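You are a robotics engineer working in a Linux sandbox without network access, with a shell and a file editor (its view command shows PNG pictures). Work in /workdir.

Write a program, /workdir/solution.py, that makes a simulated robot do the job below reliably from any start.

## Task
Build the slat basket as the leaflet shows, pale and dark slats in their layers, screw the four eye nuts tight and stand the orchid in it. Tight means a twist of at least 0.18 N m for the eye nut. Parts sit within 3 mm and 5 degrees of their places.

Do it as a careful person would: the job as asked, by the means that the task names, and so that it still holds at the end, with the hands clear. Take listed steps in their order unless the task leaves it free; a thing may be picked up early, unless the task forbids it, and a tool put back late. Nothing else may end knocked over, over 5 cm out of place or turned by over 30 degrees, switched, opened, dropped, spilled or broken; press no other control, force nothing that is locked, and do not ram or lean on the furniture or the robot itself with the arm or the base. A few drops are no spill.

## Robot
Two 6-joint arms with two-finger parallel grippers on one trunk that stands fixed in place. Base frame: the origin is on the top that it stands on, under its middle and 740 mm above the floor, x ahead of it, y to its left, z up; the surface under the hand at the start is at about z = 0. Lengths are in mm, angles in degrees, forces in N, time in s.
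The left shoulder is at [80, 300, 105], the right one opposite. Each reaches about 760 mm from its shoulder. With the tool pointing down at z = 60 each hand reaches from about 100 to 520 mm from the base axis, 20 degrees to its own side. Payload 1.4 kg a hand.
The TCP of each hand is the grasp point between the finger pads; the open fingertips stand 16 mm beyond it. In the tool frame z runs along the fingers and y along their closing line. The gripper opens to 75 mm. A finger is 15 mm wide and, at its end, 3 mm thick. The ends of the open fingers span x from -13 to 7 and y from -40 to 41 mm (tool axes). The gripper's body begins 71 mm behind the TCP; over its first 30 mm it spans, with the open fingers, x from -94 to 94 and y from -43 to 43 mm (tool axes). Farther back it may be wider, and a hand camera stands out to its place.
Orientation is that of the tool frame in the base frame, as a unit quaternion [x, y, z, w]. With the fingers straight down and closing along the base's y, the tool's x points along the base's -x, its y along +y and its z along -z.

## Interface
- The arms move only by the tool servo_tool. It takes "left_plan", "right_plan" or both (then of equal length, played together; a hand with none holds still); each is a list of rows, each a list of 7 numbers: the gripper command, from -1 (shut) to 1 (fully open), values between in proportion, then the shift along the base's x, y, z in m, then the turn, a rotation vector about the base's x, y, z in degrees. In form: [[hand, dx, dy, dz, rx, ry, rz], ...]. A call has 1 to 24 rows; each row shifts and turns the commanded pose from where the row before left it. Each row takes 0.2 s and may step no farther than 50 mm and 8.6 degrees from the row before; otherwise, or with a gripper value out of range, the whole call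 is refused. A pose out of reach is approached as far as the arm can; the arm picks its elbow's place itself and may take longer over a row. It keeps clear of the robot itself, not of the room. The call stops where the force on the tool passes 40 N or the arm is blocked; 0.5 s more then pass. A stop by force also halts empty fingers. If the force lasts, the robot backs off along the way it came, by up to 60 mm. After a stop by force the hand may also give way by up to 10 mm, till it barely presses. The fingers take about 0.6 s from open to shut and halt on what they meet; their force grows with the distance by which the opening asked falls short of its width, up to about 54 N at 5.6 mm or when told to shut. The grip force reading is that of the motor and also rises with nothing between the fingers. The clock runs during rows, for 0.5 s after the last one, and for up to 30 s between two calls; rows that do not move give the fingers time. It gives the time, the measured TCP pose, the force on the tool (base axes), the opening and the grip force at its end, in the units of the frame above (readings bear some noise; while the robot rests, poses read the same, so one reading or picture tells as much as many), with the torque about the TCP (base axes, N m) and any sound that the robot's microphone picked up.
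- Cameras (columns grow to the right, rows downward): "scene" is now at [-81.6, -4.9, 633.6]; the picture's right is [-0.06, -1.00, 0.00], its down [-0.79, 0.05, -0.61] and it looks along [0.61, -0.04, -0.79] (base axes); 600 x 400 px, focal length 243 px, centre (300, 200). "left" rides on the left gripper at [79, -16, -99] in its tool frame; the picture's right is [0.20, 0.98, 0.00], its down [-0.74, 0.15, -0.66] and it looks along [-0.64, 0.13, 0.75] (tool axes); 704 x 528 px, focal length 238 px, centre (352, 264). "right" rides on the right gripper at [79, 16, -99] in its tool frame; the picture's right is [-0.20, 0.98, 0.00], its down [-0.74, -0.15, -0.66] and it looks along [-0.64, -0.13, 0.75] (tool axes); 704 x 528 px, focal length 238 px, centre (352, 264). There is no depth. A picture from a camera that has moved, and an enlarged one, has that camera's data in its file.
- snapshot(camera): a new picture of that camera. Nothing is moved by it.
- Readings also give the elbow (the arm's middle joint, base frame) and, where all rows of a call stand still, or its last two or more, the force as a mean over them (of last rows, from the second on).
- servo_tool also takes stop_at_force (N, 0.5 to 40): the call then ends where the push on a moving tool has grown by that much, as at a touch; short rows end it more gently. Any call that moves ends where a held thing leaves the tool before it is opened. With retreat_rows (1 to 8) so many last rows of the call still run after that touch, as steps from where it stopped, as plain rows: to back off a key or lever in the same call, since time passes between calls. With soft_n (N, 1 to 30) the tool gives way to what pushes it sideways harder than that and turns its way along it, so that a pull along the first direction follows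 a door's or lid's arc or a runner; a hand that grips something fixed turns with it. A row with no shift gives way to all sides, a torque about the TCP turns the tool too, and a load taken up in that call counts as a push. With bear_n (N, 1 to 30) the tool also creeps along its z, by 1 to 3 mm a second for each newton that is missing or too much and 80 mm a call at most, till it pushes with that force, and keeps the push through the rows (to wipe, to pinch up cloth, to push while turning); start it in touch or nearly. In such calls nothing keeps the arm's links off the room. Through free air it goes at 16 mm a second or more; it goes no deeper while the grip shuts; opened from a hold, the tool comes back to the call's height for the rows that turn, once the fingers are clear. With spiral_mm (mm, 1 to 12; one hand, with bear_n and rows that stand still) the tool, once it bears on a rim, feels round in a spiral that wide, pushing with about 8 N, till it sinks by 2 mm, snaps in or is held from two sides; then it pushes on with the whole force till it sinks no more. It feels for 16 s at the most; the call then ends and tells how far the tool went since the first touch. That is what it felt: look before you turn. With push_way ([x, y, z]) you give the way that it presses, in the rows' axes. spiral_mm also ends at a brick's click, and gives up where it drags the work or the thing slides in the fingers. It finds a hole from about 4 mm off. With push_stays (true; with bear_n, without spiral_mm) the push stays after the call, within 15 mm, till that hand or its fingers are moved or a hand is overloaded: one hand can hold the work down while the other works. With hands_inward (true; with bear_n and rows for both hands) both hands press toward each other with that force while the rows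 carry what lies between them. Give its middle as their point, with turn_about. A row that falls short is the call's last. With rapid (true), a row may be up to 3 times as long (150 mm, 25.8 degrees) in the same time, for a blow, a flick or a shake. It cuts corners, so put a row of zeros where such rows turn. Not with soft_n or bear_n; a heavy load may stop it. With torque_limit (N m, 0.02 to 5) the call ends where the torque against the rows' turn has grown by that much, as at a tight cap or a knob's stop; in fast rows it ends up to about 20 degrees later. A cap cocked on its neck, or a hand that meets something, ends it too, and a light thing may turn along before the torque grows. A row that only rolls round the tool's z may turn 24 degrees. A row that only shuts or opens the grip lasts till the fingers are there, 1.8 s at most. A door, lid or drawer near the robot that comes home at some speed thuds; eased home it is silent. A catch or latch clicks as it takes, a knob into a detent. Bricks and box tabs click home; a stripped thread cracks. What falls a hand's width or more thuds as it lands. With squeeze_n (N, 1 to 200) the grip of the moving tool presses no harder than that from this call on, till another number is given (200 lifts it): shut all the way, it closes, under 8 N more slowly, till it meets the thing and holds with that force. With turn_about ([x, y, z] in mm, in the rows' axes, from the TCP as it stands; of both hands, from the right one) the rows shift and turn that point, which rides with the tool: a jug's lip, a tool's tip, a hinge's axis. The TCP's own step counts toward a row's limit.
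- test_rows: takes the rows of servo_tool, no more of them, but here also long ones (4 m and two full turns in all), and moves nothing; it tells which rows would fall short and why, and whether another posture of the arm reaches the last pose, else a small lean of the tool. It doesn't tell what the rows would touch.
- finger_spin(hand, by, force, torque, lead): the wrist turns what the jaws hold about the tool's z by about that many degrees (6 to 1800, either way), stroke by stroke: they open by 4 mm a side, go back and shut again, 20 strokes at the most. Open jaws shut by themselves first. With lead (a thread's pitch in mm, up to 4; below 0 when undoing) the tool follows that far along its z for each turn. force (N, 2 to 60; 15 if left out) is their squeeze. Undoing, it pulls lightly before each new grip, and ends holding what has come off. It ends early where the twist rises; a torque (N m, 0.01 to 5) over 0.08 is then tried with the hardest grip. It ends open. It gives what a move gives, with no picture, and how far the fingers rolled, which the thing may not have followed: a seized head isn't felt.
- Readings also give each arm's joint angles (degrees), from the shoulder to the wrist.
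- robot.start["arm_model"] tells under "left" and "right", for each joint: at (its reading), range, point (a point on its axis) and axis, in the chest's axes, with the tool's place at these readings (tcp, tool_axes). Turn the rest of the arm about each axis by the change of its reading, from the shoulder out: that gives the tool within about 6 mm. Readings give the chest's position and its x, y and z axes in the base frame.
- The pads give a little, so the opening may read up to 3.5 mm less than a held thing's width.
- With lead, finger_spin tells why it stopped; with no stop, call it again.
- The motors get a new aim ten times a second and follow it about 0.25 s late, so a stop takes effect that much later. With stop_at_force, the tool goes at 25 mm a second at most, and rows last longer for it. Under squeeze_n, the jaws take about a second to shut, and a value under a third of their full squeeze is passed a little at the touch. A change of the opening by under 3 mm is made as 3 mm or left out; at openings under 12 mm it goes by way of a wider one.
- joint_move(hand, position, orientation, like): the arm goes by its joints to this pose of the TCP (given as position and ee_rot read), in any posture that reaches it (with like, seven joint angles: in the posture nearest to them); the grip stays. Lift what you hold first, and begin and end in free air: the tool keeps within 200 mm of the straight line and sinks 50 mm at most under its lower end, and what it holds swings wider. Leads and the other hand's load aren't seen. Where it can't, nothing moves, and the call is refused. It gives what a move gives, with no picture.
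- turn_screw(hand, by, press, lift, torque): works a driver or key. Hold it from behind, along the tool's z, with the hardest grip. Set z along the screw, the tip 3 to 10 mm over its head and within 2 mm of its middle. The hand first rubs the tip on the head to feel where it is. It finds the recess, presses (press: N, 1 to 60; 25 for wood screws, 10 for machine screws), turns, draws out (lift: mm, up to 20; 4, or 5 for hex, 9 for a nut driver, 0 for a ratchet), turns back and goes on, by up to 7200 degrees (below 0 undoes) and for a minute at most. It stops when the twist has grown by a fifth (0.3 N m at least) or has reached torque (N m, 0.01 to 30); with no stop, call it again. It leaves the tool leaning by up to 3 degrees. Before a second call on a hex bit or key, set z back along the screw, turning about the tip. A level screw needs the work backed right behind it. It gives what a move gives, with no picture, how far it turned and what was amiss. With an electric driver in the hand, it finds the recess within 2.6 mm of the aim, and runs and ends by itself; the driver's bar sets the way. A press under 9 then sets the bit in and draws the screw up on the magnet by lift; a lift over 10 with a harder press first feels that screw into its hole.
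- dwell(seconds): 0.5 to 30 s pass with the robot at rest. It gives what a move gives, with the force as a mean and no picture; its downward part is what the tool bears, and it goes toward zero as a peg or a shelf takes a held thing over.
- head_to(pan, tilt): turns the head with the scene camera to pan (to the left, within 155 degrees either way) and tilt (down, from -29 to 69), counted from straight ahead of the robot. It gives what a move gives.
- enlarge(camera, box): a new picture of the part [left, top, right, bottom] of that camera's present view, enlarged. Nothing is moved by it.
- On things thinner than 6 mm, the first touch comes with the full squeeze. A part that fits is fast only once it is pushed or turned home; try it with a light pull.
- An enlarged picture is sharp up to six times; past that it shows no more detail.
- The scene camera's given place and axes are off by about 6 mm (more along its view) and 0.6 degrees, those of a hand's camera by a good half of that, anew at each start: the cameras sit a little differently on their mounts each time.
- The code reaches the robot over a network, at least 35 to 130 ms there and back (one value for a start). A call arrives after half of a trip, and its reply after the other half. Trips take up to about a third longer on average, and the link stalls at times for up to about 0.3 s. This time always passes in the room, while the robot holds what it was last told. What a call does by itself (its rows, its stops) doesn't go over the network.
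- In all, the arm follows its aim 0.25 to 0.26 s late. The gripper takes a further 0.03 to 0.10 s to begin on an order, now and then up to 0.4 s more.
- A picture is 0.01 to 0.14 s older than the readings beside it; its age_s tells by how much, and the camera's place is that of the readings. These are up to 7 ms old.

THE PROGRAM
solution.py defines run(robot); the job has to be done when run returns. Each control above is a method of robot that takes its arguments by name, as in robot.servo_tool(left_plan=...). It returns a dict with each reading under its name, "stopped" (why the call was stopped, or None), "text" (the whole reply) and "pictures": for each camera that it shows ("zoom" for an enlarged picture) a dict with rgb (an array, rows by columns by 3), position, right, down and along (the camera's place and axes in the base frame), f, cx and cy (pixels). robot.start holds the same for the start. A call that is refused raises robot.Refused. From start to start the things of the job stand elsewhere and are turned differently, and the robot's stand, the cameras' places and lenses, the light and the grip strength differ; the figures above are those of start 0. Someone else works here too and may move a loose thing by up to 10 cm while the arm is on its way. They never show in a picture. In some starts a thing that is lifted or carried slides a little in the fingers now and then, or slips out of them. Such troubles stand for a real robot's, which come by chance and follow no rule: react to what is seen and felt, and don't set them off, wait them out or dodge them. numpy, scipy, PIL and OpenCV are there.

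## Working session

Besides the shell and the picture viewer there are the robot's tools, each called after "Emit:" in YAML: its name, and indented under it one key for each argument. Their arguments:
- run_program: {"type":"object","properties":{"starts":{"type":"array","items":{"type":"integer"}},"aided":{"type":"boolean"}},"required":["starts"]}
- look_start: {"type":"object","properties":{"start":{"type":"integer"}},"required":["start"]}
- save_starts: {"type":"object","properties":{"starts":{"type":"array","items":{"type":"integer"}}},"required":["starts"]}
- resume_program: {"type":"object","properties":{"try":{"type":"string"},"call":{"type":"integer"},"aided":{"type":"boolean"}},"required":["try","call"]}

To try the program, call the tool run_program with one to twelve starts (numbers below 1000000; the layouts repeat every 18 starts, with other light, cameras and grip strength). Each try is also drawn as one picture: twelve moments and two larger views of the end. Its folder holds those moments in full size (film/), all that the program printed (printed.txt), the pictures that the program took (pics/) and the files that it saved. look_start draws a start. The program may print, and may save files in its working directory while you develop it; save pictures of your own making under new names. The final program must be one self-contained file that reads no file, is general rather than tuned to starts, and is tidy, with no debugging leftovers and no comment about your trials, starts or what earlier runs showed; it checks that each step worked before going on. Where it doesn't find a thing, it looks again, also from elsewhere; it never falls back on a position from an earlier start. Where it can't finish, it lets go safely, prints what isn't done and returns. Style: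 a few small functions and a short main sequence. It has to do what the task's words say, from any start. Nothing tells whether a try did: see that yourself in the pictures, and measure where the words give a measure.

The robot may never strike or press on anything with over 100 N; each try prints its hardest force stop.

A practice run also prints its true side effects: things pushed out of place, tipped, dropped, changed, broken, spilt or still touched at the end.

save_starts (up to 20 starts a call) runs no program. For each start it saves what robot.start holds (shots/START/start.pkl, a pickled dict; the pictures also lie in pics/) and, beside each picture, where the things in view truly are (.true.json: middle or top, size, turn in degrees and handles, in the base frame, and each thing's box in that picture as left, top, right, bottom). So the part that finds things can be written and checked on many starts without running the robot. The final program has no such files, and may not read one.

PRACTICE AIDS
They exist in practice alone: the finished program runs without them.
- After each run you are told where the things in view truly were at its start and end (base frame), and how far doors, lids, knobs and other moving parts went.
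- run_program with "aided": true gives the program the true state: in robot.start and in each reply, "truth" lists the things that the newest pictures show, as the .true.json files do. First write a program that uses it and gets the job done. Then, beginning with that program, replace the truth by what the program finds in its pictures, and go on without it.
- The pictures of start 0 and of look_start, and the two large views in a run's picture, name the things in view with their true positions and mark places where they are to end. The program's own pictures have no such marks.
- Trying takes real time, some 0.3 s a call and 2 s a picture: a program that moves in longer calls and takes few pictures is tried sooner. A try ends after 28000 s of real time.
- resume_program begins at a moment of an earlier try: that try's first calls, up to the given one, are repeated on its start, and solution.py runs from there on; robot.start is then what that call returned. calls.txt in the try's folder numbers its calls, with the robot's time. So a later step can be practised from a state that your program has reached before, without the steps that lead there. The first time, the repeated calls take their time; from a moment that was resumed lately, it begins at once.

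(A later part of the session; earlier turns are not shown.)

```bash
cd /workdir/dev; cat src/10_geometry.py src/20_vision.py
```

```text
"""Builds the slat basket, screws its eye nuts tight and stands the orchid in it.

Lengths are in mm. Poses are 4 x 4 matrices, in the base frame unless told otherwise.
"""
import copy
import itertools

import cv2
import numpy as np
from scipy.spatial.transform import Rotation as Rot


class Mishap(Exception):
    """A step that did not work."""


# ---------------------------------------------------------------- geometry

AXES, DEG = np.eye(3), np.pi / 180


def rx(a):
    c, s = np.cos(a), np.sin(a)
    return np.array([[1, 0, 0], [0, c, -s], [0, s, c]])


def ry(a):
    c, s = np.cos(a), np.sin(a)
    return np.array([[c, 0, s], [0, 1, 0], [-s, 0, c]])


def rz(a):
    c, s = np.cos(a), np.sin(a)
    return np.array([[c, -s, 0], [s, c, 0], [0, 0, 1]])


def pose(R=AXES, p=(0, 0, 0)):
    T = np.eye(4)
    T[:3, :3], T[:3, 3] = R, p
    return T


def shift(x=0.0, y=0.0, z=0.0):
    return pose(p=(x, y, z))


def level(x, y, z, yaw):
    return pose(rz(yaw), (x, y, z))


def inv(T):
    return pose(T[:3, :3].T, -T[:3, :3].T @ T[:3, 3])


def apply(T, P):
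    return np.asarray(P, float) @ T[:3, :3].T + T[:3, 3]


def nudge(d):
    """The pose of a shift d[:3] and a rotation vector d[3:]."""
    return pose(Rot.from_rotvec(d[3:]).as_matrix(), d[:3])


def twist(T):
    return np.r_[T[:3, 3], Rot.from_matrix(T[:3, :3]).as_rotvec()]


def heading(T):
    return np.arctan2(T[1, 0], T[0, 0])


def apart(A, B):
    return np.linalg.norm(A[:3, 3] - B[:3, 3])


def turned(A, B):
    return np.linalg.norm(twist(inv(A) @ B)[3:])


def between(A, B, share):
    """The pose at this share of the straight way from A to B."""
    return A @ nudge(share * twist(inv(A) @ B))


def unit(v):
    return v / (np.linalg.norm(v, axis=-1, keepdims=True) + 1e-9)


def grid(*ranges):
    return np.array(list(itertools.product(*ranges)), float)


def circle(radius, z=0.0, count=24):
    a = np.arange(count) * 2 * np.pi / count
    return np.c_[radius * np.cos(a), radius * np.sin(a), np.full(count, z)]


def corners(box):
    """The corners of a box given as middle and half size."""
    return box[:3] + box[3:6] * grid(*3 * [(-1, 1)])


def spread(mm, degrees):
    """The information of a pose that is known this well along and about each axis."""
    return np.diag(np.r_[np.ones(3) * mm, np.ones(3) * degrees * DEG] ** -2.0)


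# ---------------------------------------------------------------- the arms' build

SIDE = {"left": 1.0, "right": -1.0}
FOOT = {hand: np.array([60.0, 300.0 * side, 105.0]) for hand, side in SIDE.items()}
UPPER, FORE, WRIST, HAND, CRANK, FORE_BEND = 264.0, 252.3, 74.0, 166.3, 44.0, 13.76 * DEG
LOW = np.array([-148.0, -88.0, 2.0, -88.0, 2.0, -118.0]) * DEG
HIGH = np.array([173.0, 118.0, 175.0, 88.0, 178.0, 118.0]) * DEG
OPEN, TIP, LENS = 75.0, 16.0, {hand: [79, -16 * side, -101] for hand, side in SIDE.items()}
FINGER = np.array([[16, -4, 6.5, 3], [6, -12.5, 7, 5], [-12, -25, 7.5, 11], [-39, -45, 8, 22], [-58, -85, 8, 27],
                   [-70, -85, 8, 23]])  # cuts through a finger: z, least x, most x, thickness
PALM = np.array([[-37, 0, -82, 57, 43, 19], [-44, 0, -115, 33, 33, 14]], float)


def chain(hand, q):
    """The places and axes of the six joints, and the tool's pose, at the joint angles q."""
    s, R = SIDE[hand], rz(-SIDE[hand] * q[0])
    shoulder = FOOT[hand] + 20.0 * R[:, 0]
    elbow = shoulder + UPPER * (R @ ry(q[1]))[:, 2]
    wrist = elbow + FORE * (R @ ry(q[1] + q[2] - FORE_BEND))[:, 2]
    W = R @ ry(q[1] + q[2] + q[3])
    H = W @ rx(-s * (q[4] - np.pi / 2)) @ rz(-s * q[5])
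    knuckle = wrist + WRIST * W[:, 2]
    places = np.array([FOOT[hand], shoulder, elbow, wrist, knuckle, knuckle])
    axes = np.array([-s * AXES[2], R[:, 1], R[:, 1], R[:, 1], -s * W[:, 0], -s * H[:, 2]])
    return places, axes, pose(H, knuckle + H @ [CRANK, 0, HAND])


def fk(hand, q):
    return chain(hand, q)[2]


def ik(hand, T):
    """The joint angles for a tool pose; beyond the links' length the elbow comes out straight."""
    s = SIDE[hand]
    knuckle = T[:3, 3] - T[:3, :3] @ [CRANK, 0, HAND] - FOOT[hand]
    azimuth = np.arctan2(knuckle[1], knuckle[0])
    R = rz(-azimuth) @ T[:3, :3]
    pitch = np.arctan2(R[0, 2], R[2, 2]) % (2 * np.pi)
    r, z = np.hypot(*knuckle[:2]) - 20.0 - WRIST * np.sin(pitch), knuckle[2] - WRIST * np.cos(pitch)
    bend = np.arccos(np.clip((r * r + z * z - UPPER ** 2 - FORE ** 2) / (2 * UPPER * FORE), -1, 1))
    lift = np.arctan2(r, z) - np.arctan2(FORE * np.sin(bend), UPPER + FORE * np.cos(bend))
    return np.array([-s * azimuth, lift, bend + FORE_BEND, pitch - lift - bend - FORE_BEND,
                     np.pi / 2 + s * np.arcsin(np.clip(R[1, 2], -1, 1)), -s * np.arctan2(R[1, 0], R[1, 1])])


def leeway(q):
    """Degrees left to the nearest joint limit or to a nearly straight elbow."""
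    return min((q - LOW).min(), (HIGH - q).min(), q[2] - FORE_BEND - 0.25) / DEG


def camera_gap(hand, q):
    """How far the hand's camera and flank are from where the robot keeps them off its own upper arm."""
    places, _, T = chain(hand, q)
    points = apply(T, [LENS[hand], [20, 80 * SIDE[hand], -180]])
    return np.linalg.norm(np.linspace(places[1], places[2], 12)[:, None] - points, axis=-1).min() - 80


def weight_torques(hand, q):
    """What the links' weight puts on each joint, in N m."""
    places, axes, T = chain(hand, q)
    middles = np.array([places[1:3].mean(0), places[2:4].mean(0), places[3], places[4], apply(T, [-35, 0, -95])])
    borne = np.array([1.4, 1.0, 0.4, 0.4, 0.7]) * (np.arange(6)[:, None] <= [1, 2, 2, 3, 5])
    lever = borne @ middles - borne.sum(1, keepdims=True) * places
    return -9.81e-3 * (axes[:, 0] * lever[:, 1] - axes[:, 1] * lever[:, 0])


def pointing(yaw, tilt, lean=0.0):
    """The tool's axes with the fingers tilted from straight down toward this yaw (degrees)."""
    return rz(yaw * DEG) @ ry((180 - tilt) * DEG) @ rx(lean * DEG)


def finger_cut(z, count):
    """Points round the cut at z through the finger on the +y side, with shut jaws."""
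    least, most, thick = (np.interp(-z, -FINGER[:, 0], FINGER[:, k]) for k in (1, 2, 3))
    return grid(np.linspace(least, most, count), (0, thick), [z])


def both_fingers(points, opening):
    one = points + np.eye(points.shape[1])[1] * opening / 2
    return one, one * (1 - 2 * np.eye(points.shape[1])[1])


def hand_hulls(opening):
    """The gripper as convex parts in the tool's frame."""
    parts = [np.r_[finger_cut(a, 2), finger_cut(b, 2)] for a, b in zip(FINGER[:, 0], FINGER[1:, 0])]
    return [f for part in parts for f in both_fingers(part, opening)] + [corners(box) for box in PALM]


def balls(points, radius):
    return np.c_[points, np.full(len(points), radius)]


FINGER_BALLS = balls(np.concatenate([finger_cut(z, 3 + int(16 - z) // 9) for z in (16, 12, 7, 1, *range(-6, -71, -8))]), 0)
PALM_BALLS = np.r_[balls(grid(np.linspace(-86, 6, 8), np.linspace(-35, 35, 6), (-79, -93)), 9),
                   balls(grid([-44], [0], (-115, -140, -165)), 36)]


def hand_balls(hand, opening):
    """The gripper, its camera and the camera's boom as balls in the tool's frame."""
    boom = np.linspace([-14, 0, -125], LENS[hand], 12)
    return np.r_[(*both_fingers(FINGER_BALLS, opening), PALM_BALLS, balls(boom, 8), balls(boom[-1:], 17))]


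def link_balls(places):
    return balls(np.concatenate([np.linspace(a, b, 6) for a, b in zip(places[1:4], places[2:5])]), 48)


# ---------------------------------------------------------------- pictures

TABLE, PALE, DARK, GREY, LEAF, BLACK, SHADE, LIGHT, ANY = range(9)
HUES = np.array([[0.0, 0.0], [0.29, 0.22], [0.45, 0.15], [0.11, -0.12], [-0.2, 0.6]], np.float32)


def chroma(rgb, blur=0.8):
    light = np.log(cv2.GaussianBlur(rgb.astype(np.float32), (0, 0), blur) + 4)
    return light[..., :2] - light[..., 1:]


def table_hue(rgb):
    """The hue of the table, which is the greenest large thing under a hand."""
    hue = chroma(rgb, 1.5)[:220].reshape(-1, 2)
    return np.median(hue[hue[:, 0] < np.percentile(hue[:, 0], 30) + 0.04], axis=0)


def given_pose(picture):
    axes = Rot.from_matrix(np.array([picture["right"], picture["down"], picture["along"]]).T)
    return pose(axes.as_matrix(), picture["position"])


def pixels(image, uv):
    flat = uv.reshape(-1, uv.shape[-2], 2).astype(np.float32)
    out = cv2.remap(image, flat[..., 0], flat[..., 1], cv2.INTER_LINEAR, borderMode=cv2.BORDER_REPLICATE)
    return out.reshape(uv.shape[:-1] + image.shape[2:])


class Lens:
    """A camera at its pose, and the parts of its picture that are hidden."""

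    def __init__(self, picture, camera):
        self.f, self.centre = picture["f"], np.array([picture["cx"], picture["cy"]]) - 0.5
        self.pose, self.hidden = camera, np.zeros(picture["rgb"].shape[:2], np.uint8)

    def project(self, P):
        return self.f * P[..., :2] / np.maximum(P[..., 2:], 1.0) + self.centre

    def spots(self, P):
        """Where points of the base frame lie in the picture."""
        return self.project(apply(inv(self.pose), P))

    def rays(self, uv):
        return np.concatenate([(uv - self.centre) / self.f, np.ones_like(uv[..., :1])], -1)

    def ground(self, uv, z):
        """Where the rays of these pixels come down to the height z."""
        rays = self.rays(np.asarray(uv, float)) @ self.pose[:3, :3].T
        return self.pose[:3, 3] + rays * (z - self.pose[2, 3]) / np.minimum(rays[..., 2:], -1e-3)

    def shows(self, uv, border=3):
        h, w = self.hidden.shape
        u, v = np.moveaxis(np.round(np.clip(uv, -1, 9999)).astype(int), -1, 0)
        inside = (u >= border) & (v >= border) & (u < w - border) & (v < h - border)
        return inside & (self.hidden[v.clip(0, h - 1), u.clip(0, w - 1)] == 0)

    def hide(self, points, margin=1.0):
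        """Leave out what the hull of these points covers, widened by a margin (mm)."""
        P = apply(inv(self.pose), points)
        P = P[P[:, 2] > 5]
        if len(P) > 2:
            hull = cv2.convexHull(np.clip(self.project(P), -9999, 9999).astype(np.int32))
            cv2.fillConvexPoly(self.hidden, hull, 1)
            cv2.polylines(self.hidden, [hull], True, 1, int(min(2 * margin * self.f / P[:, 2].mean(), 200)) + 3)


class View(Lens):
    """A picture, with each pixel's likeness to the table, the two woods, grey things, leaves and black mesh, and its shade."""

    def __init__(self, picture, camera, tint):
        super().__init__(picture, camera)
        self.rgb = picture["rgb"].astype(np.float32)
        hue = chroma(self.rgb) - tint
        far = np.stack([((hue[..., 0] - a) / 0.06) ** 2 + ((hue[..., 1] - b) / 0.09) ** 2 for a, b in HUES])
        like = np.exp(-0.5 * np.minimum(far - far.min(0), 40)).astype(np.float32)
        like, light = like / like.sum(0), self.rgb.mean(-1)
        table = np.median(np.append(light[like[TABLE] > 0.7], 90))
        mesh = cv2.GaussianBlur(cv2.morphologyEx(light, cv2.MORPH_OPEN, np.ones((5, 5))), (0, 0), 0.8) / table
        red = np.clip((self.rgb[..., 0] - self.rgb[..., 1]) / table / 0.08 - 0.5, 0, 1)
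        black, shade = np.clip((0.54 - mesh) / 0.2, 0, 1) * (1 - red) * (1 - like[LEAF]), -np.log(self.rgb[..., 0] + 8)
        self.like = np.dstack([*like, black, shade]).astype(np.float32)

    def lens(self):
        """The view without its picture, which takes much room."""
        lens = Lens({"f": self.f, "cx": 0, "cy": 0, "rgb": self.rgb}, self.pose)
        lens.centre, lens.hidden = self.centre, self.hidden
        return lens

    def tone(self, tone, uv):
        return pixels(self.like[..., tone], uv)


# ---------------------------------------------------------------- outlines
# A rim is a point on a body's outline, the outline's direction there and the way out of the body.

BEVEL = 1.0


def first_hit(boxes, eye, rays):
    """For each ray, the run to the first box (rows: middle, half size, tone) and that box's tone."""
    rays = np.where(np.abs(rays) < 1e-9, 1e-9, rays)[:, None]
    a, b = (boxes[:, :3] - boxes[:, 3:6] - eye) / rays, (boxes[:, :3] + boxes[:, 3:6] - eye) / rays
    near, far = np.minimum(a, b).max(-1), np.maximum(a, b).min(-1)
    near = np.where((near < far) & (far > 0), near, np.inf)
    run = near.min(1)
    return run, np.where(np.isfinite(run), boxes[near.argmin(1), 6], TABLE).astype(int)


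def rounded(core, way, hint, radius, eye):
    """The rims where the line of sight grazes a round edge about these core points."""
    out = unit(np.cross(way, core - eye))
    out = out * np.where((out * hint).sum(-1, keepdims=True) < 0, -1, 1)
    return np.stack([core + radius * out, np.broadcast_to(way, core.shape), out], 1)


def box_rims(box, eye, step, thin):
    """A box's outline, but for the edges behind a face that is seen under a thinner angle than this."""
    middle, half = box[:3], box[3:6] - BEVEL
    beyond = {(axis, sign): sign * (eye[axis] - middle[axis]) - half[axis] for axis in range(3) for sign in (-1, 1)}
    out, far = [np.zeros((0, 3, 3))], np.linalg.norm(eye - middle)
    for (axis, i, j), si, sj in itertools.product(itertools.permutations(range(3)), (-1, 1), (-1, 1)):
        if beyond[i, si] > 0 >= beyond[j, sj] and (j != 2 or 2 * half[j] * beyond[i, si] > thin * far ** 2):
            t = np.linspace(1.5 - half[axis], half[axis] - 1.5, max(3, int(2 * half[axis] / step)))
            corner = si * AXES[i] + sj * AXES[j]
            out.append(rounded(middle + corner * half + t[:, None] * AXES[axis], AXES[axis], corner, BEVEL, eye))
    return np.concatenate(out)


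def cone_rims(foot, top, radii, eye, count):
    """The two sides of an upright cylinder or slim cone."""
    core, side = np.linspace(foot, top, count), np.cross(AXES[2], np.subtract(foot, eye))
    return np.concatenate([rounded(core, AXES[2], s * side, np.linspace(*radii, count)[:, None], eye) for s in (-1, 1)])


def end_rims(radius, z, up, eye, count=36):
    """The round edge of a body's upper (up = 1) or lower (-1) end, where it is part of the outline."""
    out, core = circle(1, 0, count), circle(radius, z, count)
    keep = (((eye - core) * out).sum(1) > 0) != (up * (eye[2] - z) > 0)
    return rounded(core, np.cross(AXES[2], out), out + up * AXES[2], 0, eye)[keep]


def normals(view, X, rims):
    """Rims of a body at X (camera frame): their places, their pixels and their outward ways in the picture."""
    P = apply(X, rims[:, 0])
    uv = view.project(P)
    along, outward = (view.project(P + 0.1 * rims[:, k] @ X[:3, :3].T) - uv for k in (1, 2))
    n = unit(along[:, ::-1] * [1, -1])
    return P, uv, n * np.sign((n * outward).sum(1, keepdims=True))


def outline(view, X, boxes, posts=(), step=4.0, first=0):
    """The visible rims of boxes (from the first on) and grey posts at X, with the tones inside and outside of them."""
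    eye = inv(X)[:3, 3]
    parts = [(box_rims(box, eye, step, 4.0 / view.f), box[6]) for box in boxes[first:]]
    parts += [(cone_rims(foot, top, (radius, radius), eye, 7), GREY) for foot, top, radius in posts]
    rims = np.concatenate([r for r, _ in parts])
    inner = np.concatenate([np.full(len(r), tone, int) for r, tone in parts])
    P, uv, n = normals(view, X, rims)
    keep = (P[:, 2] > 20) & view.shows(uv) & (first_hit(boxes, eye, rims[:, 0] + 0.6 * rims[:, 2] - eye)[0] > 0.99)
    outer = [first_hit(boxes, eye, view.rays(uv + (s + 0.5 * view.f / P[:, 2:]) * n) @ X[:3, :3])[1] for s in (0.5, 3.0)]
    keep &= (outer[0] == outer[1]) & (outer[0] != inner)
    return rims[keep], inner[keep], outer[0][keep]


def plain_outline(view, X, rims, tone, outer=ANY):
    P = apply(X, rims[:, 0])
    keep = (P[:, 2] > 20) & view.shows(view.project(P))
    return rims[keep], np.full(keep.sum(), tone), np.broadcast_to(outer, len(rims))[keep]


def contrast(view, uv, n, inner, outer, offsets):
    """How well each rim's two tones meet at these offsets along its normal, from 0 to 1. A mirror has any tone."""
    def tones(steps):
        return sum(pixels(view.like, uv[:, None] + (offsets + s)[:, None] * n[:, None]) for s in steps) / len(steps)

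    within, beyond, rows = tones((-1.2, -2.4)), tones((1.2, 2.4)), np.arange(len(uv))
    darker = (beyond - within)[..., SHADE] / 0.25
    if (inner == ANY).all():
        return np.maximum(np.abs(darker), np.abs((beyond - within)[..., [PALE, DARK]].sum(-1))).clip(0, 1)
    other = np.select([outer[:, None] == each for each in (ANY, SHADE, LIGHT)],
                      [1 - beyond[rows, :, inner], darker.clip(0, 1), (-darker).clip(0, 1)],
                      beyond[rows, :, np.minimum(outer, GREY)])
    return within[rows, :, inner] * other


def match(view, uv, n, inner, outer, reach):
    """The offset of the picture's edge from each rim, and a weight for it."""
    offsets, near = np.arange(-reach, reach + 0.01, 0.5), np.arange(-2.5, 2.51, 0.25)
    good = contrast(view, uv, n, inner, outer, offsets)
    rough = offsets[(good * np.exp(-0.5 * (offsets / reach) ** 2)).argmax(1)]
    line = uv[:, None] + (rough[:, None] + near)[..., None] * n[:, None]
    change = pixels(view.rgb, line + 0.7 * n[:, None]) - pixels(view.rgb, line - 0.7 * n[:, None])
    on_table = (outer == TABLE) | (outer == ANY) & (view.tone(TABLE, line[:, -1]) > 0.5)
    slope = np.where((on_table & (inner < GREY))[:, None], change[..., 1] - change[..., 0], np.linalg.norm(change, axis=-1))
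    slope = np.maximum(slope - 0.55 * slope.max(1, keepdims=True), 0) + 1e-9
    offset = rough + (slope * near).sum(1) / slope.sum(1)
    return offset, good.max(1) * (good.max(1) > 0.25) * view.shows(uv + offset[:, None] * n)


class Fit:
    """A body moved from a guess till its edges lie on the picture's.

    prior is the information on the guess in the body's frame. Gives the pose, the information
    that the picture added, the number of rims in view and the share of them that was found."""

    def __init__(self, view, guess, edges, prior, reaches=(8, 4, 2)):
        start = X = inv(view.pose) @ guess
        self.gained, self.share, self.count = np.zeros((6, 6)), 0.0, 0
        for reach in reaches:
            rims, inner, outer = edges(view, X)
            if len(rims) < 8:
                self.share = 0.0
                break
            _, uv, n = normals(view, X, rims)
            offset, weight = match(view, uv, n, inner, outer, reach)
            for scale in reach * np.array([0.7, 0.4, 0.3, 0.3]):
                P = apply(X, rims[:, 0])
                miss = offset + ((uv - view.project(P)) * n).sum(1)
                g = view.f / P[:, 2:] * np.c_[n, -(n * P[:, :2]).sum(1) / P[:, 2]] @ X[:3, :3]
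                J, w = np.c_[g, np.cross(rims[:, 0], g)], weight / (1 + (miss / scale) ** 2) ** 2
                self.gained = J.T @ (w[:, None] * J)
                X = X @ nudge(np.linalg.solve(self.gained + prior, J.T @ (w * miss) - prior @ twist(inv(start) @ X)))
            self.share, self.count = np.mean((weight > 0) & (np.abs(miss) < 0.75 * reach)), len(rims)
        self.seen, self.pose = X, view.pose @ X


def best_fit(view, guesses, edges, prior, reaches=(8, 4, 2)):
    return max((Fit(view, guess, edges, prior, reaches) for guess in guesses), key=lambda fit: fit.share)


def slide(view, guess, edges, reach):
    """Swing a body about the camera by up to reach pixels, to where its outline falls best on the picture."""
    X = inv(view.pose) @ guess
    rims, inner, outer = edges(view, X)
    if len(rims) < 8:
        return guess
    some = slice(None, None, len(rims) // 250 + 1)
    _, uv, n = normals(view, X, rims[some])
    moves, rows = grid(*2 * [np.arange(-reach, reach + 1, 2.0)]), np.arange(len(uv))
    soft = cv2.GaussianBlur(view.like, (0, 0), 1.5)
    own = pixels(soft, (uv - 3 * n)[:, None] + moves)[rows, :, inner[some]]
    other = pixels(soft, (uv + 3 * n)[:, None] + moves)[rows, :, np.minimum(outer[some], GREY)]
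    a, b = unit(view.rays(uv.mean(0) + np.array([[0, 0], moves[(own * other).sum(0).argmax()]])))
    return view.pose @ nudge(np.r_[0, 0, 0, np.cross(a, b)]) @ X
```

```bash
cd /workdir/dev; cat src/30_things.py
```

```text
# ---------------------------------------------------------------- the things of the job

SLAT, HOLE_RADIUS = np.array([0, 0, 0, 80.1, 8.85, 7.0]), 4.0
BOARD_TOP, ROD_PLACE, ROD_TOP, ROD_RADIUS, PITCH_OF_LAYERS = 7.8, 62.0, 128.8, 2.8, 14.0
FLOOR_TOP = BOARD_TOP + 2 * PITCH_OF_LAYERS
RODS = grid((-ROD_PLACE, ROD_PLACE), (-ROD_PLACE, ROD_PLACE), [ROD_TOP])
JIG_BOXES = np.array(
    [[0, 0, BOARD_TOP / 2, 108.1, 108.1, BOARD_TOP / 2, PALE]]
    + [[a * 79.7, b * 63.1, BOARD_TOP + 6, 7, 18.1, 6, PALE] for a in (-1, 1) for b in (-1, 1)]
    + [[a * 63.3, b * 88.2, BOARD_TOP + 6, 23.3, 7, 6, PALE] for a in (-1, 1) for b in (-1, 1)]
    + [[a * ROD_PLACE, 0, BOARD_TOP + 7, 8.8, 80.2, 7, DARK] for a in (-1, 1)]
    + [[0, b * 27, FLOOR_TOP - 7, 70.5, 6.6, 7, DARK] for b in (-1, 0, 1)])
BASE_BOXES_FROM = 9
HOLES = grid((-ROD_PLACE, ROD_PLACE), [0], [SLAT[5]])
THREADS = [(rod - [0, 0, 16], rod - [0, 0, 2], ROD_RADIUS) for rod in RODS]
RING, TUBE, COLLAR, COLLAR_TOP, NUT_FOOT = 11.0, 3.0, 9.0, -15.0, -25.0  # heights from the ring's middle
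POT_FOOT, POT_WAIST, POT_HEIGHT, ORCHID_HEIGHT = 22.3, 23.5, 72.0, 146.0
WELL_SEEN, POORLY_SEEN = 0.55, 0.3  # scores of sightings


def nut_distance(P):
    """How far points in an eye nut's frame lie outside of it."""
    x, y, z = np.moveaxis(P, -1, 0)
    ring = np.hypot(np.hypot(x, z) - RING, y) - TUBE
    side = np.hypot(x, y) - COLLAR + np.maximum(z - COLLAR_TOP, 0)
    return np.minimum(ring, np.maximum(side, np.maximum(NUT_FOOT - z, z - COLLAR_TOP - 3.5)))


def pot_edges(view, X):
    eye = inv(X)[:3, 3]
    return plain_outline(view, X, np.r_[cone_rims((0, 0, 2), (0, 0, 52), (POT_FOOT, POT_WAIST), eye, 16),
                                        end_rims(POT_FOOT, 0, -1, eye)], BLACK, LIGHT)


def leaf(rank, azimuth):
    """The outline of one of the orchid's leaves: ribbons that bend outward, the lowest the most, in a flat fan."""
    t = np.linspace(0, 1, 7)
    edge = np.c_[3 + (38 - 5.4 * rank) * t ** 1.6, 13.6 * np.sqrt(t - t * t), 69 + (43.6 + 5.7 * rank) * t ** 0.76]
    return np.r_[edge, edge[::-1] * [1, -1, 1]] @ rz(azimuth * DEG).T


LEAVES = np.array([leaf(*each) for each in enumerate((15, 185, -13, 159, -2, 184))])


def collar_edges(view, X):
    """The sides of a nut's collar, its bevelled foot, and its upper rim but for the part behind the ring."""
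    eye, out = inv(X)[:3, 3], circle(1, 0, 48)
    out = out[out[:, :2] @ unit(eye[:2]) > -0.3]
    return plain_outline(view, X, np.r_[cone_rims((0, 0, NUT_FOOT + 1), (0, 0, COLLAR_TOP - 1), (COLLAR, COLLAR), eye, 10),
                                        end_rims(COLLAR, NUT_FOOT + 0.6, -1, eye, 48),
                                        np.stack([COLLAR * out + [0, 0, COLLAR_TOP], np.cross(AXES[2], out), out], 1)], ANY)


class Kind:
    """A sort of loose thing in one pose of rest; inside are points on it at rest, outside points on the bench round it."""

    def __init__(self, name, tone, edges, box, rest, inside, outside):
        self.name, self.tone, self.edges, self.box, self.rest = name, tone, edges, np.array(box, float), rest
        self.inside, self.outside = inside, outside
        self.skin = self.box[:3] + grid(*(np.linspace(-half, half, 2 + int(half / 4)) for half in self.box[3:]))

    def likeness(self, view, P):
        uv = view.spots(P)
        return np.where(view.shows(uv), view.tone(self.tone, uv), 0.4).astype(np.float32)

    def closely(self, view, T):
        """The pose from a close view, in which even the bench's height may be found a little off."""
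        return T


class Outlined(Kind):
    """A kind that is found by its outline, after moves (along, across, yaw) have been tried from a likely spot."""

    slack = 4.0  # how far off the best of the moves may be

    def __init__(self, moves, *rest):
        super().__init__(*rest)
        self.moves = moves

    def find(self, view, spot):
        """The resting pose near this spot that agrees best with the picture, and how well."""
        along, across, yaw = self.moves.T[..., None]

        def likeness(P):
            flat = spot[0] + 1j * spot[1] + np.exp(1j * yaw) * (P[:, 0] + along + 1j * (P[:, 1] + across))
            return self.likeness(view, np.dstack([flat.real, flat.imag, np.broadcast_to(P[:, 2], flat.shape)])).mean(1)

        scores = likeness(self.inside) - likeness(self.outside)
        along, across, yaw = self.moves[scores.argmax()]
        guess = level(spot[0], spot[1], 0, yaw) @ shift(along, across) @ self.rest
        if scores.max() < 0.45:
            return guess, 0.0
        reach = np.clip(self.slack * view.f / apart(view.pose, guess), 3, 16)
        fit = Fit(view, guess, self.edges, resting(guess), (reach, reach, max(reach / 2, 2), 2))
        return fit.pose, scores.max() * fit.share * (fit.share > 0.5)


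class Orchids(Outlined):
    """The pot tells where an orchid stands, and the leaves how it is turned."""

    slack = 10.0

    def by_leaves(self, view, T):
        """The pose turned till the leaves and the green of the picture cover each other best, and how well they do."""
        box = view.spots(apply(T, corners(np.array([0, 0, 105, 48, 48, 45])))).clip(0, view.hidden.shape[::-1]).astype(int)
        window = tuple(slice(*span) for span in zip(box.min(0)[::-1], box.max(0)[::-1]))
        green, shown = view.like[window][..., LEAF], view.hidden[window] == 0

        def cover(X):
            drawn = np.zeros(np.add(shown.shape, 1), np.uint8)
            for spots in view.spots(apply(X, LEAVES)) - box.min(0):
                cv2.fillPoly(drawn, [np.int32(8 * spots.clip(-9999, 9999))], 1, shift=3)
            return (drawn[:-1, :-1] * green)[shown].sum() / (np.maximum(drawn[:-1, :-1], green)[shown].sum() + 50)

        return max(((X, cover(X)) for X in (T @ level(0, 0, 0, turn * DEG) for turn in range(0, 360, 2))), key=lambda x: x[1])

    def find(self, view, spot):
        T, score = super().find(view, spot)
        T, cover = self.by_leaves(view, T) if score else (T, 0.0)
        score += cover / 3
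        return T, score * (score > WELL_SEEN)

    def in_hand(self, view, T):
        return Fit(view, T, self.edges, spread([3, 3, 1.2], [2, 2, 1]), (16, 12, 8, 5, 3))


class FallenOrchids(Orchids):
    """Lying down, it is told by pot and leaves together, and how it has rolled does not matter."""

    def likeness(self, view, P):
        return np.minimum(super().likeness(view, P) + view.tone(LEAF, view.spots(P)), 1)

    def by_leaves(self, view, T):
        return T, super().by_leaves(view, T)[1]

    def find(self, view, spot):
        """A standing orchid can look like this too, so the sighting is made to count for less than one of that."""
        T, score = super().find(view, spot)
        return T, min(score, WELL_SEEN + score / 20)


def slat_lines(half=(80.0, 8.9, 6.75)):
    """Points on a slat's edges and round its holes, each with the edge's direction and the two faces that meet there."""
    for (axis, i, j), si, sj in itertools.product(((0, 1, 2), (1, 2, 0), (2, 0, 1)), (-1, 1), (-1, 1)):
        for along in np.arange(1 - half[axis], half[axis] - 0.9, 0.5):
            yield (si * AXES[i] + sj * AXES[j]) * half + along * AXES[axis], AXES[axis], si * AXES[i], sj * AXES[j]
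    for hole, out in itertools.product(HOLES, circle(1, 0, 40)):
        yield [*hole[:2], half[2]] + (HOLE_RADIUS - 0.15) * out, np.cross(AXES[2], out), AXES[2], AXES[2]


class Slats(Outlined):
    """From near by, a slat's ends are often out of view, and its holes tell where it is along its length."""

    lines = np.array(list(slat_lines()))

    def all_edges(self, view, X):
        """The edges that show, spaced evenly in the picture, but for the faint ones between two upright faces."""
        places, ways, to_eye = self.lines[:, 0], self.lines[:, 1], inv(X)[:3, 3] - self.lines[:, 0]
        facing = (self.lines[:, 2:] * unit(to_eye)[:, None]).sum(-1) > 0.03
        rims = np.stack([places, ways, np.cross(ways, unit(to_eye))], 1)[facing.any(1) & ~(facing.all(1) & (ways[:, 2] == 1))]
        cells = view.project(apply(X, rims[:, 0])) // 7
        return plain_outline(view, X, rims[np.unique(cells @ [1, 1j], return_index=True)[1]], ANY)

    def close_edges(self, view, X):
        sides, out = box_rims(SLAT, inv(X)[:3, 3], 2.5, 2.0 / view.f), circle(1, 0, 28)
        holes = [np.stack([hole + HOLE_RADIUS * out, np.cross(AXES[2], out), -out], 1) for hole in HOLES]
        return plain_outline(view, X, np.concatenate([sides, *holes]), self.tone,
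                             np.repeat([ANY, SHADE], [len(sides), 2 * len(out)]))

    def onto_holes(self, view, T, reach=30):
        """The pose slid along the slat to where its holes fall best on dark spots in the wood."""
        slides = np.arange(-reach, reach + 0.1, 1.0)
        inner, outer = (view.spots(apply(T, slides[:, None, None, None] * AXES[0] + HOLES[:, None] + circle(r, 0, 10)))
                        for r in (HOLE_RADIUS - 1.5, HOLE_RADIUS + 1.8))
        darker = np.clip(view.tone(SHADE, inner) - view.tone(SHADE, outer), -0.3, 0.3) * view.tone(self.tone, outer)
        scores = (darker * view.shows(inner) * view.shows(outer)).mean(-1).sum(-1)
        return T @ shift(slides[scores.argmax()] * (scores.max() > 0.1))

    def closely(self, view, T):
        fit = Fit(view, self.onto_holes(view, T), self.close_edges, resting(T, height=3.0), (6, 4, 3, 2))
        return fit.pose if fit.share > 0.65 else T

    def in_hand(self, view, T):
        """A fit far from the pose expected has to be the better for it."""
        near = [(T @ shift(x, 0, z), (8, 6, 4, 3)) for x, z in [*grid((0, -2.5, 2.5), (0, -1.5, 1.5)), (0, -4), (0, 4)]]
        far = [(self.onto_holes(view, T @ pose(ry(a * DEG))), (20, 14, 9, 5, 3)) for a in (0, -7, 7, -14, 14)]
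        fits = [Fit(view, X, self.all_edges, spread([0.7, 0.5, 2.5], [0.5, 3, 0.4]), reaches) for X, reaches in near + far]
        return max(fits, key=lambda fit: fit.share - min(apart(fit.pose, T) / 100, 0.1))


def nut_votes(T, eye, P):
    """For the rays through the points P: where a nut at T looks grey (+) and where what lies round it shows (-).

    What faces the bench mirrors it and tells nothing."""
    P = apply(inv(T), P)
    rays = unit(P - apply(inv(T), eye))
    along = (P[..., None, :] + np.arange(-21, 22, 1.4)[:, None] * rays[..., None, :]).astype(np.float32)
    gaps = nut_distance(along)
    hit = np.take_along_axis(along, (gaps < 0).argmax(-1)[..., None, None], -2)
    normal = unit(nut_distance(hit + 0.3 * AXES) - nut_distance(hit - 0.3 * AXES))
    upward = (rays - 2 * (rays * normal).sum(-1, keepdims=True) * normal) @ T[2, :3] > -0.2
    grey, around = (gaps.min(-1) < 0) & upward, (gaps.min(-1) > 0) & (gaps.min(-1) < 5)
    return (grey / max(grey.sum(), 1) - 1.5 * around / around.sum()).astype(np.float32)


class Nuts(Kind):
    def find(self, view, spot):
        """The resting pose near this spot that agrees best with the picture, and how well."""
        middle = apply(self.rest, self.box[:3])
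        starts = [shift(*(view.ground(view.spots(spot), middle[2] + above) - middle)[:2]) @ self.rest for above in (0, 12)]
        T, score = max((self.match(view, T, 3.0, 8, range(0, 360, 30)) for T in starts), key=lambda found: found[1])
        for least, cell, reach, turns in ((0.27, 2.5, 3, range(0, 360, 15)), (0.38, 1.0, 4, range(-12, 13, 4))):
            T, score = self.match(view, T, cell, reach, turns) if score > least else (T, 0.0)
        return T, score * (score > 0.44)

    def match(self, view, T, cell, reach, turns):
        """Try these turns about the vertical and shifts by up to reach cells across the line of sight."""
        eye, middle = view.pose[:3, 3], apply(T, self.box[:3])
        side = unit(np.cross(middle - eye, AXES[2]))
        ways, count = cell * np.array([side, unit(np.cross(middle - eye, side))]), int(24 / cell) + reach
        P = middle + np.dstack(np.mgrid[-count:count + 1, -count:count + 1]) @ ways
        poses = [level(*middle, turn * DEG) @ shift(*-middle) @ T for turn in turns]
        patch, window = self.likeness(view, P), P[reach:-reach, reach:-reach]
        scores = np.array([cv2.matchTemplate(patch, nut_votes(X, eye, window), cv2.TM_CCORR) for X in poses])
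        weights = scores - scores.max() + 0.02
        near = np.argwhere(weights > 0)
        near = near[np.abs(near - np.unravel_index(scores.argmax(), scores.shape)).max(1) <= 2]
        k, *place = np.average(near, 0, weights[tuple(near.T)])
        moved = view.ground(view.spots(middle + (np.array(place) - reach) @ ways), middle[2])
        return level(*moved, np.interp(k, range(len(turns)), turns) * DEG) @ shift(*-middle) @ T, scores.max()

    def in_hand(self, view, T):
        guesses = [T @ shift(z=-slid) for slid in range(0, 14, 2)]
        return best_fit(view, guesses, self.edges, spread([3, 0.5, 2.5], [1, 1.5, 1]), (12, 8, 5, 3, 2))


def slat_kind(name, tone):
    beside = np.r_[grid(range(-60, 61, 24), (-21, 21), [7]), grid((-96, -91, 91, 96), [0], [7])]
    return Slats(grid(range(-72, 73, 6), (-4, 0, 4), np.arange(0, 180, 3) * DEG),
                 name, tone, lambda view, X: outline(view, X, np.r_[SLAT, tone][None], step=2.5),
                 SLAT, shift(z=7), grid(np.linspace(-76, 76, 10), (-5, 5), [7]), beside)


def nut_kind(rest):
    body = apply(rest, np.r_[circle(RING, 0, 10)[:, [0, 2, 1]], circle(5, -20, 4)])
    return Nuts("eye nut", GREY, collar_edges, [0, 0, -5.5, 14, 9, 19.5], rest, body, circle(27, 0, 12) + body.mean(0) * [1, 1, 0])


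SLATS = {PALE: slat_kind("pale slat", PALE), DARK: slat_kind("dark slat", DARK)}
NUT_PARTS = ([0, 0, 0, 14, 4.5, 14], [0, 0, -19, 9, 9, 6])
FLAT_NUT = nut_kind(pose(ry(-102 * DEG) @ rz(90 * DEG), (0, 0, 5.3)))
EDGEWISE_NUT = nut_kind(pose(ry(-78 * DEG), (0, 0, RING + TUBE)))
UPRIGHT_NUT = nut_kind(shift(z=-NUT_FOOT))
ORCHID = Orchids(grid(range(-60, 61, 3), range(-60, 61, 3), [0]),
                 "orchid", BLACK, pot_edges, [0, 0, ORCHID_HEIGHT / 2, 42, 30, ORCHID_HEIGHT / 2], pose(),
                 np.concatenate([circle(17, z, 6) for z in (3, 15, 30, 45)]),
                 np.concatenate([circle(r, z, 12) for r, z in ((28, 0), (36, 0), (33, 30))]))
FALLEN_ORCHID = FallenOrchids(grid(range(-6, 79, 6), range(-36, 37, 6), np.arange(0, 360, 10) * DEG),
                              "orchid", BLACK, pot_edges, ORCHID.box, pose(ry(-87 * DEG), (0, 0, POT_FOOT)),
                              np.r_[grid(range(-65, 0, 12), (-15, 0, 15), [24]), grid(range(-120, -84, 5), [0], [27])],
                              np.r_[grid(range(-72, 1, 18), (-37, 37), [24]), grid((22, 30), (-15, 0, 15), [24])])

STOCK = {"pale slat": 8, "dark slat": 6, "eye nut": 4, "orchid": 1}
AS_SUPPLIED = (*SLATS.values(), FLAT_NUT, ORCHID)
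AS_BUILT = (*SLATS.values(), UPRIGHT_NUT, ORCHID)
KINDS = (*AS_SUPPLIED, EDGEWISE_NUT, UPRIGHT_NUT, FALLEN_ORCHID)


class Thing:
    def __init__(self, kind, T, score=1.0):
        self.kind, self.pose, self.score = kind, T, score
        self.failures, self.stays_free, self.on_its_side = 0, False, False

    def is_gone(self, view):
        """Whether a view shows the bare bench in its place."""
        uv = view.spots(apply(self.pose @ inv(self.kind.rest), self.kind.inside))
        return np.mean(view.shows(uv) * (view.tone(TABLE, uv) - view.tone(BLACK, uv) > 0.6)) > 0.6

    def covers(self, point, margin):
        return (np.abs(apply(inv(self.pose), point) - self.kind.box[:3]) < self.kind.box[3:] + margin).all()

    def clashes(self, other):
        middle, half = other.kind.box.reshape(2, 3)
        line = middle + np.linspace(-1, 1, 9)[:, None] * AXES[half.argmax()] * (half.max() - 10)
        return any(self.covers(point, 3) for point in apply(other.pose, line))


def merged(things):
    """The things without those that clash with one that was seen better."""
    kept = []
    for thing in sorted(things, key=lambda t: -t.score):
        if not any(other.clashes(thing) or thing.clashes(other) for other in kept):
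            kept.append(thing)
    return kept


def likely_spots(view, tone, centre, radius, cell=3.0):
    """Places on the table where this tone stands out from its surroundings, the clearest first."""
    steps = np.arange(-radius, radius + 1, cell)
    P = np.dstack([*np.meshgrid(centre[0] + steps, centre[1] + steps), np.full((len(steps),) * 2, 7.0)])
    uv = view.spots(P)
    shown = view.shows(uv) & (np.linalg.norm(P - view.pose[:3, 3], axis=-1) < 2.4 * view.pose[2, 3])
    like = np.where(shown, view.tone(tone, uv), 0).astype(np.float32)
    peak = cv2.GaussianBlur(like, (0, 0), 7 / cell) - cv2.GaussianBlur(like, (0, 0), 35 / cell)
    tops = (peak > 0.25) & (peak == cv2.dilate(peak, np.ones((11, 11))))
    return P[tops][np.argsort(-peak[tops])]


def resting(T, height=1.2):
    """The information, in a thing's own frame, that it rests on the table near the pose T."""
    axes = np.kron(np.eye(2), T[:3, :3])
    return axes.T @ spread([8, 8, height], [0.3, 0.3, 8]) @ axes


def on_the_bench(view, kind, T):
    """Whether the bench shows round a thing, as it does not round a drawing of it."""
    uv = view.spots(apply(T @ inv(kind.rest), kind.outside * [1.2, 1.2, 0]))
    return view.shows(uv) @ (view.tone(TABLE, uv) - 0.25) > 0


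def sightings(view, kind, centre, radius):
    """The things of one kind that a view shows on the table round this centre."""
    found = []
    for spot in likely_spots(view, kind.tone, centre, radius)[:40]:
        if any(thing.covers(spot, 12) for thing in found):
            continue
        T, score = kind.find(view, spot)
        if score > 0 and on_the_bench(view, kind, T):
            found.append(Thing(kind, T, score))
    return found
```

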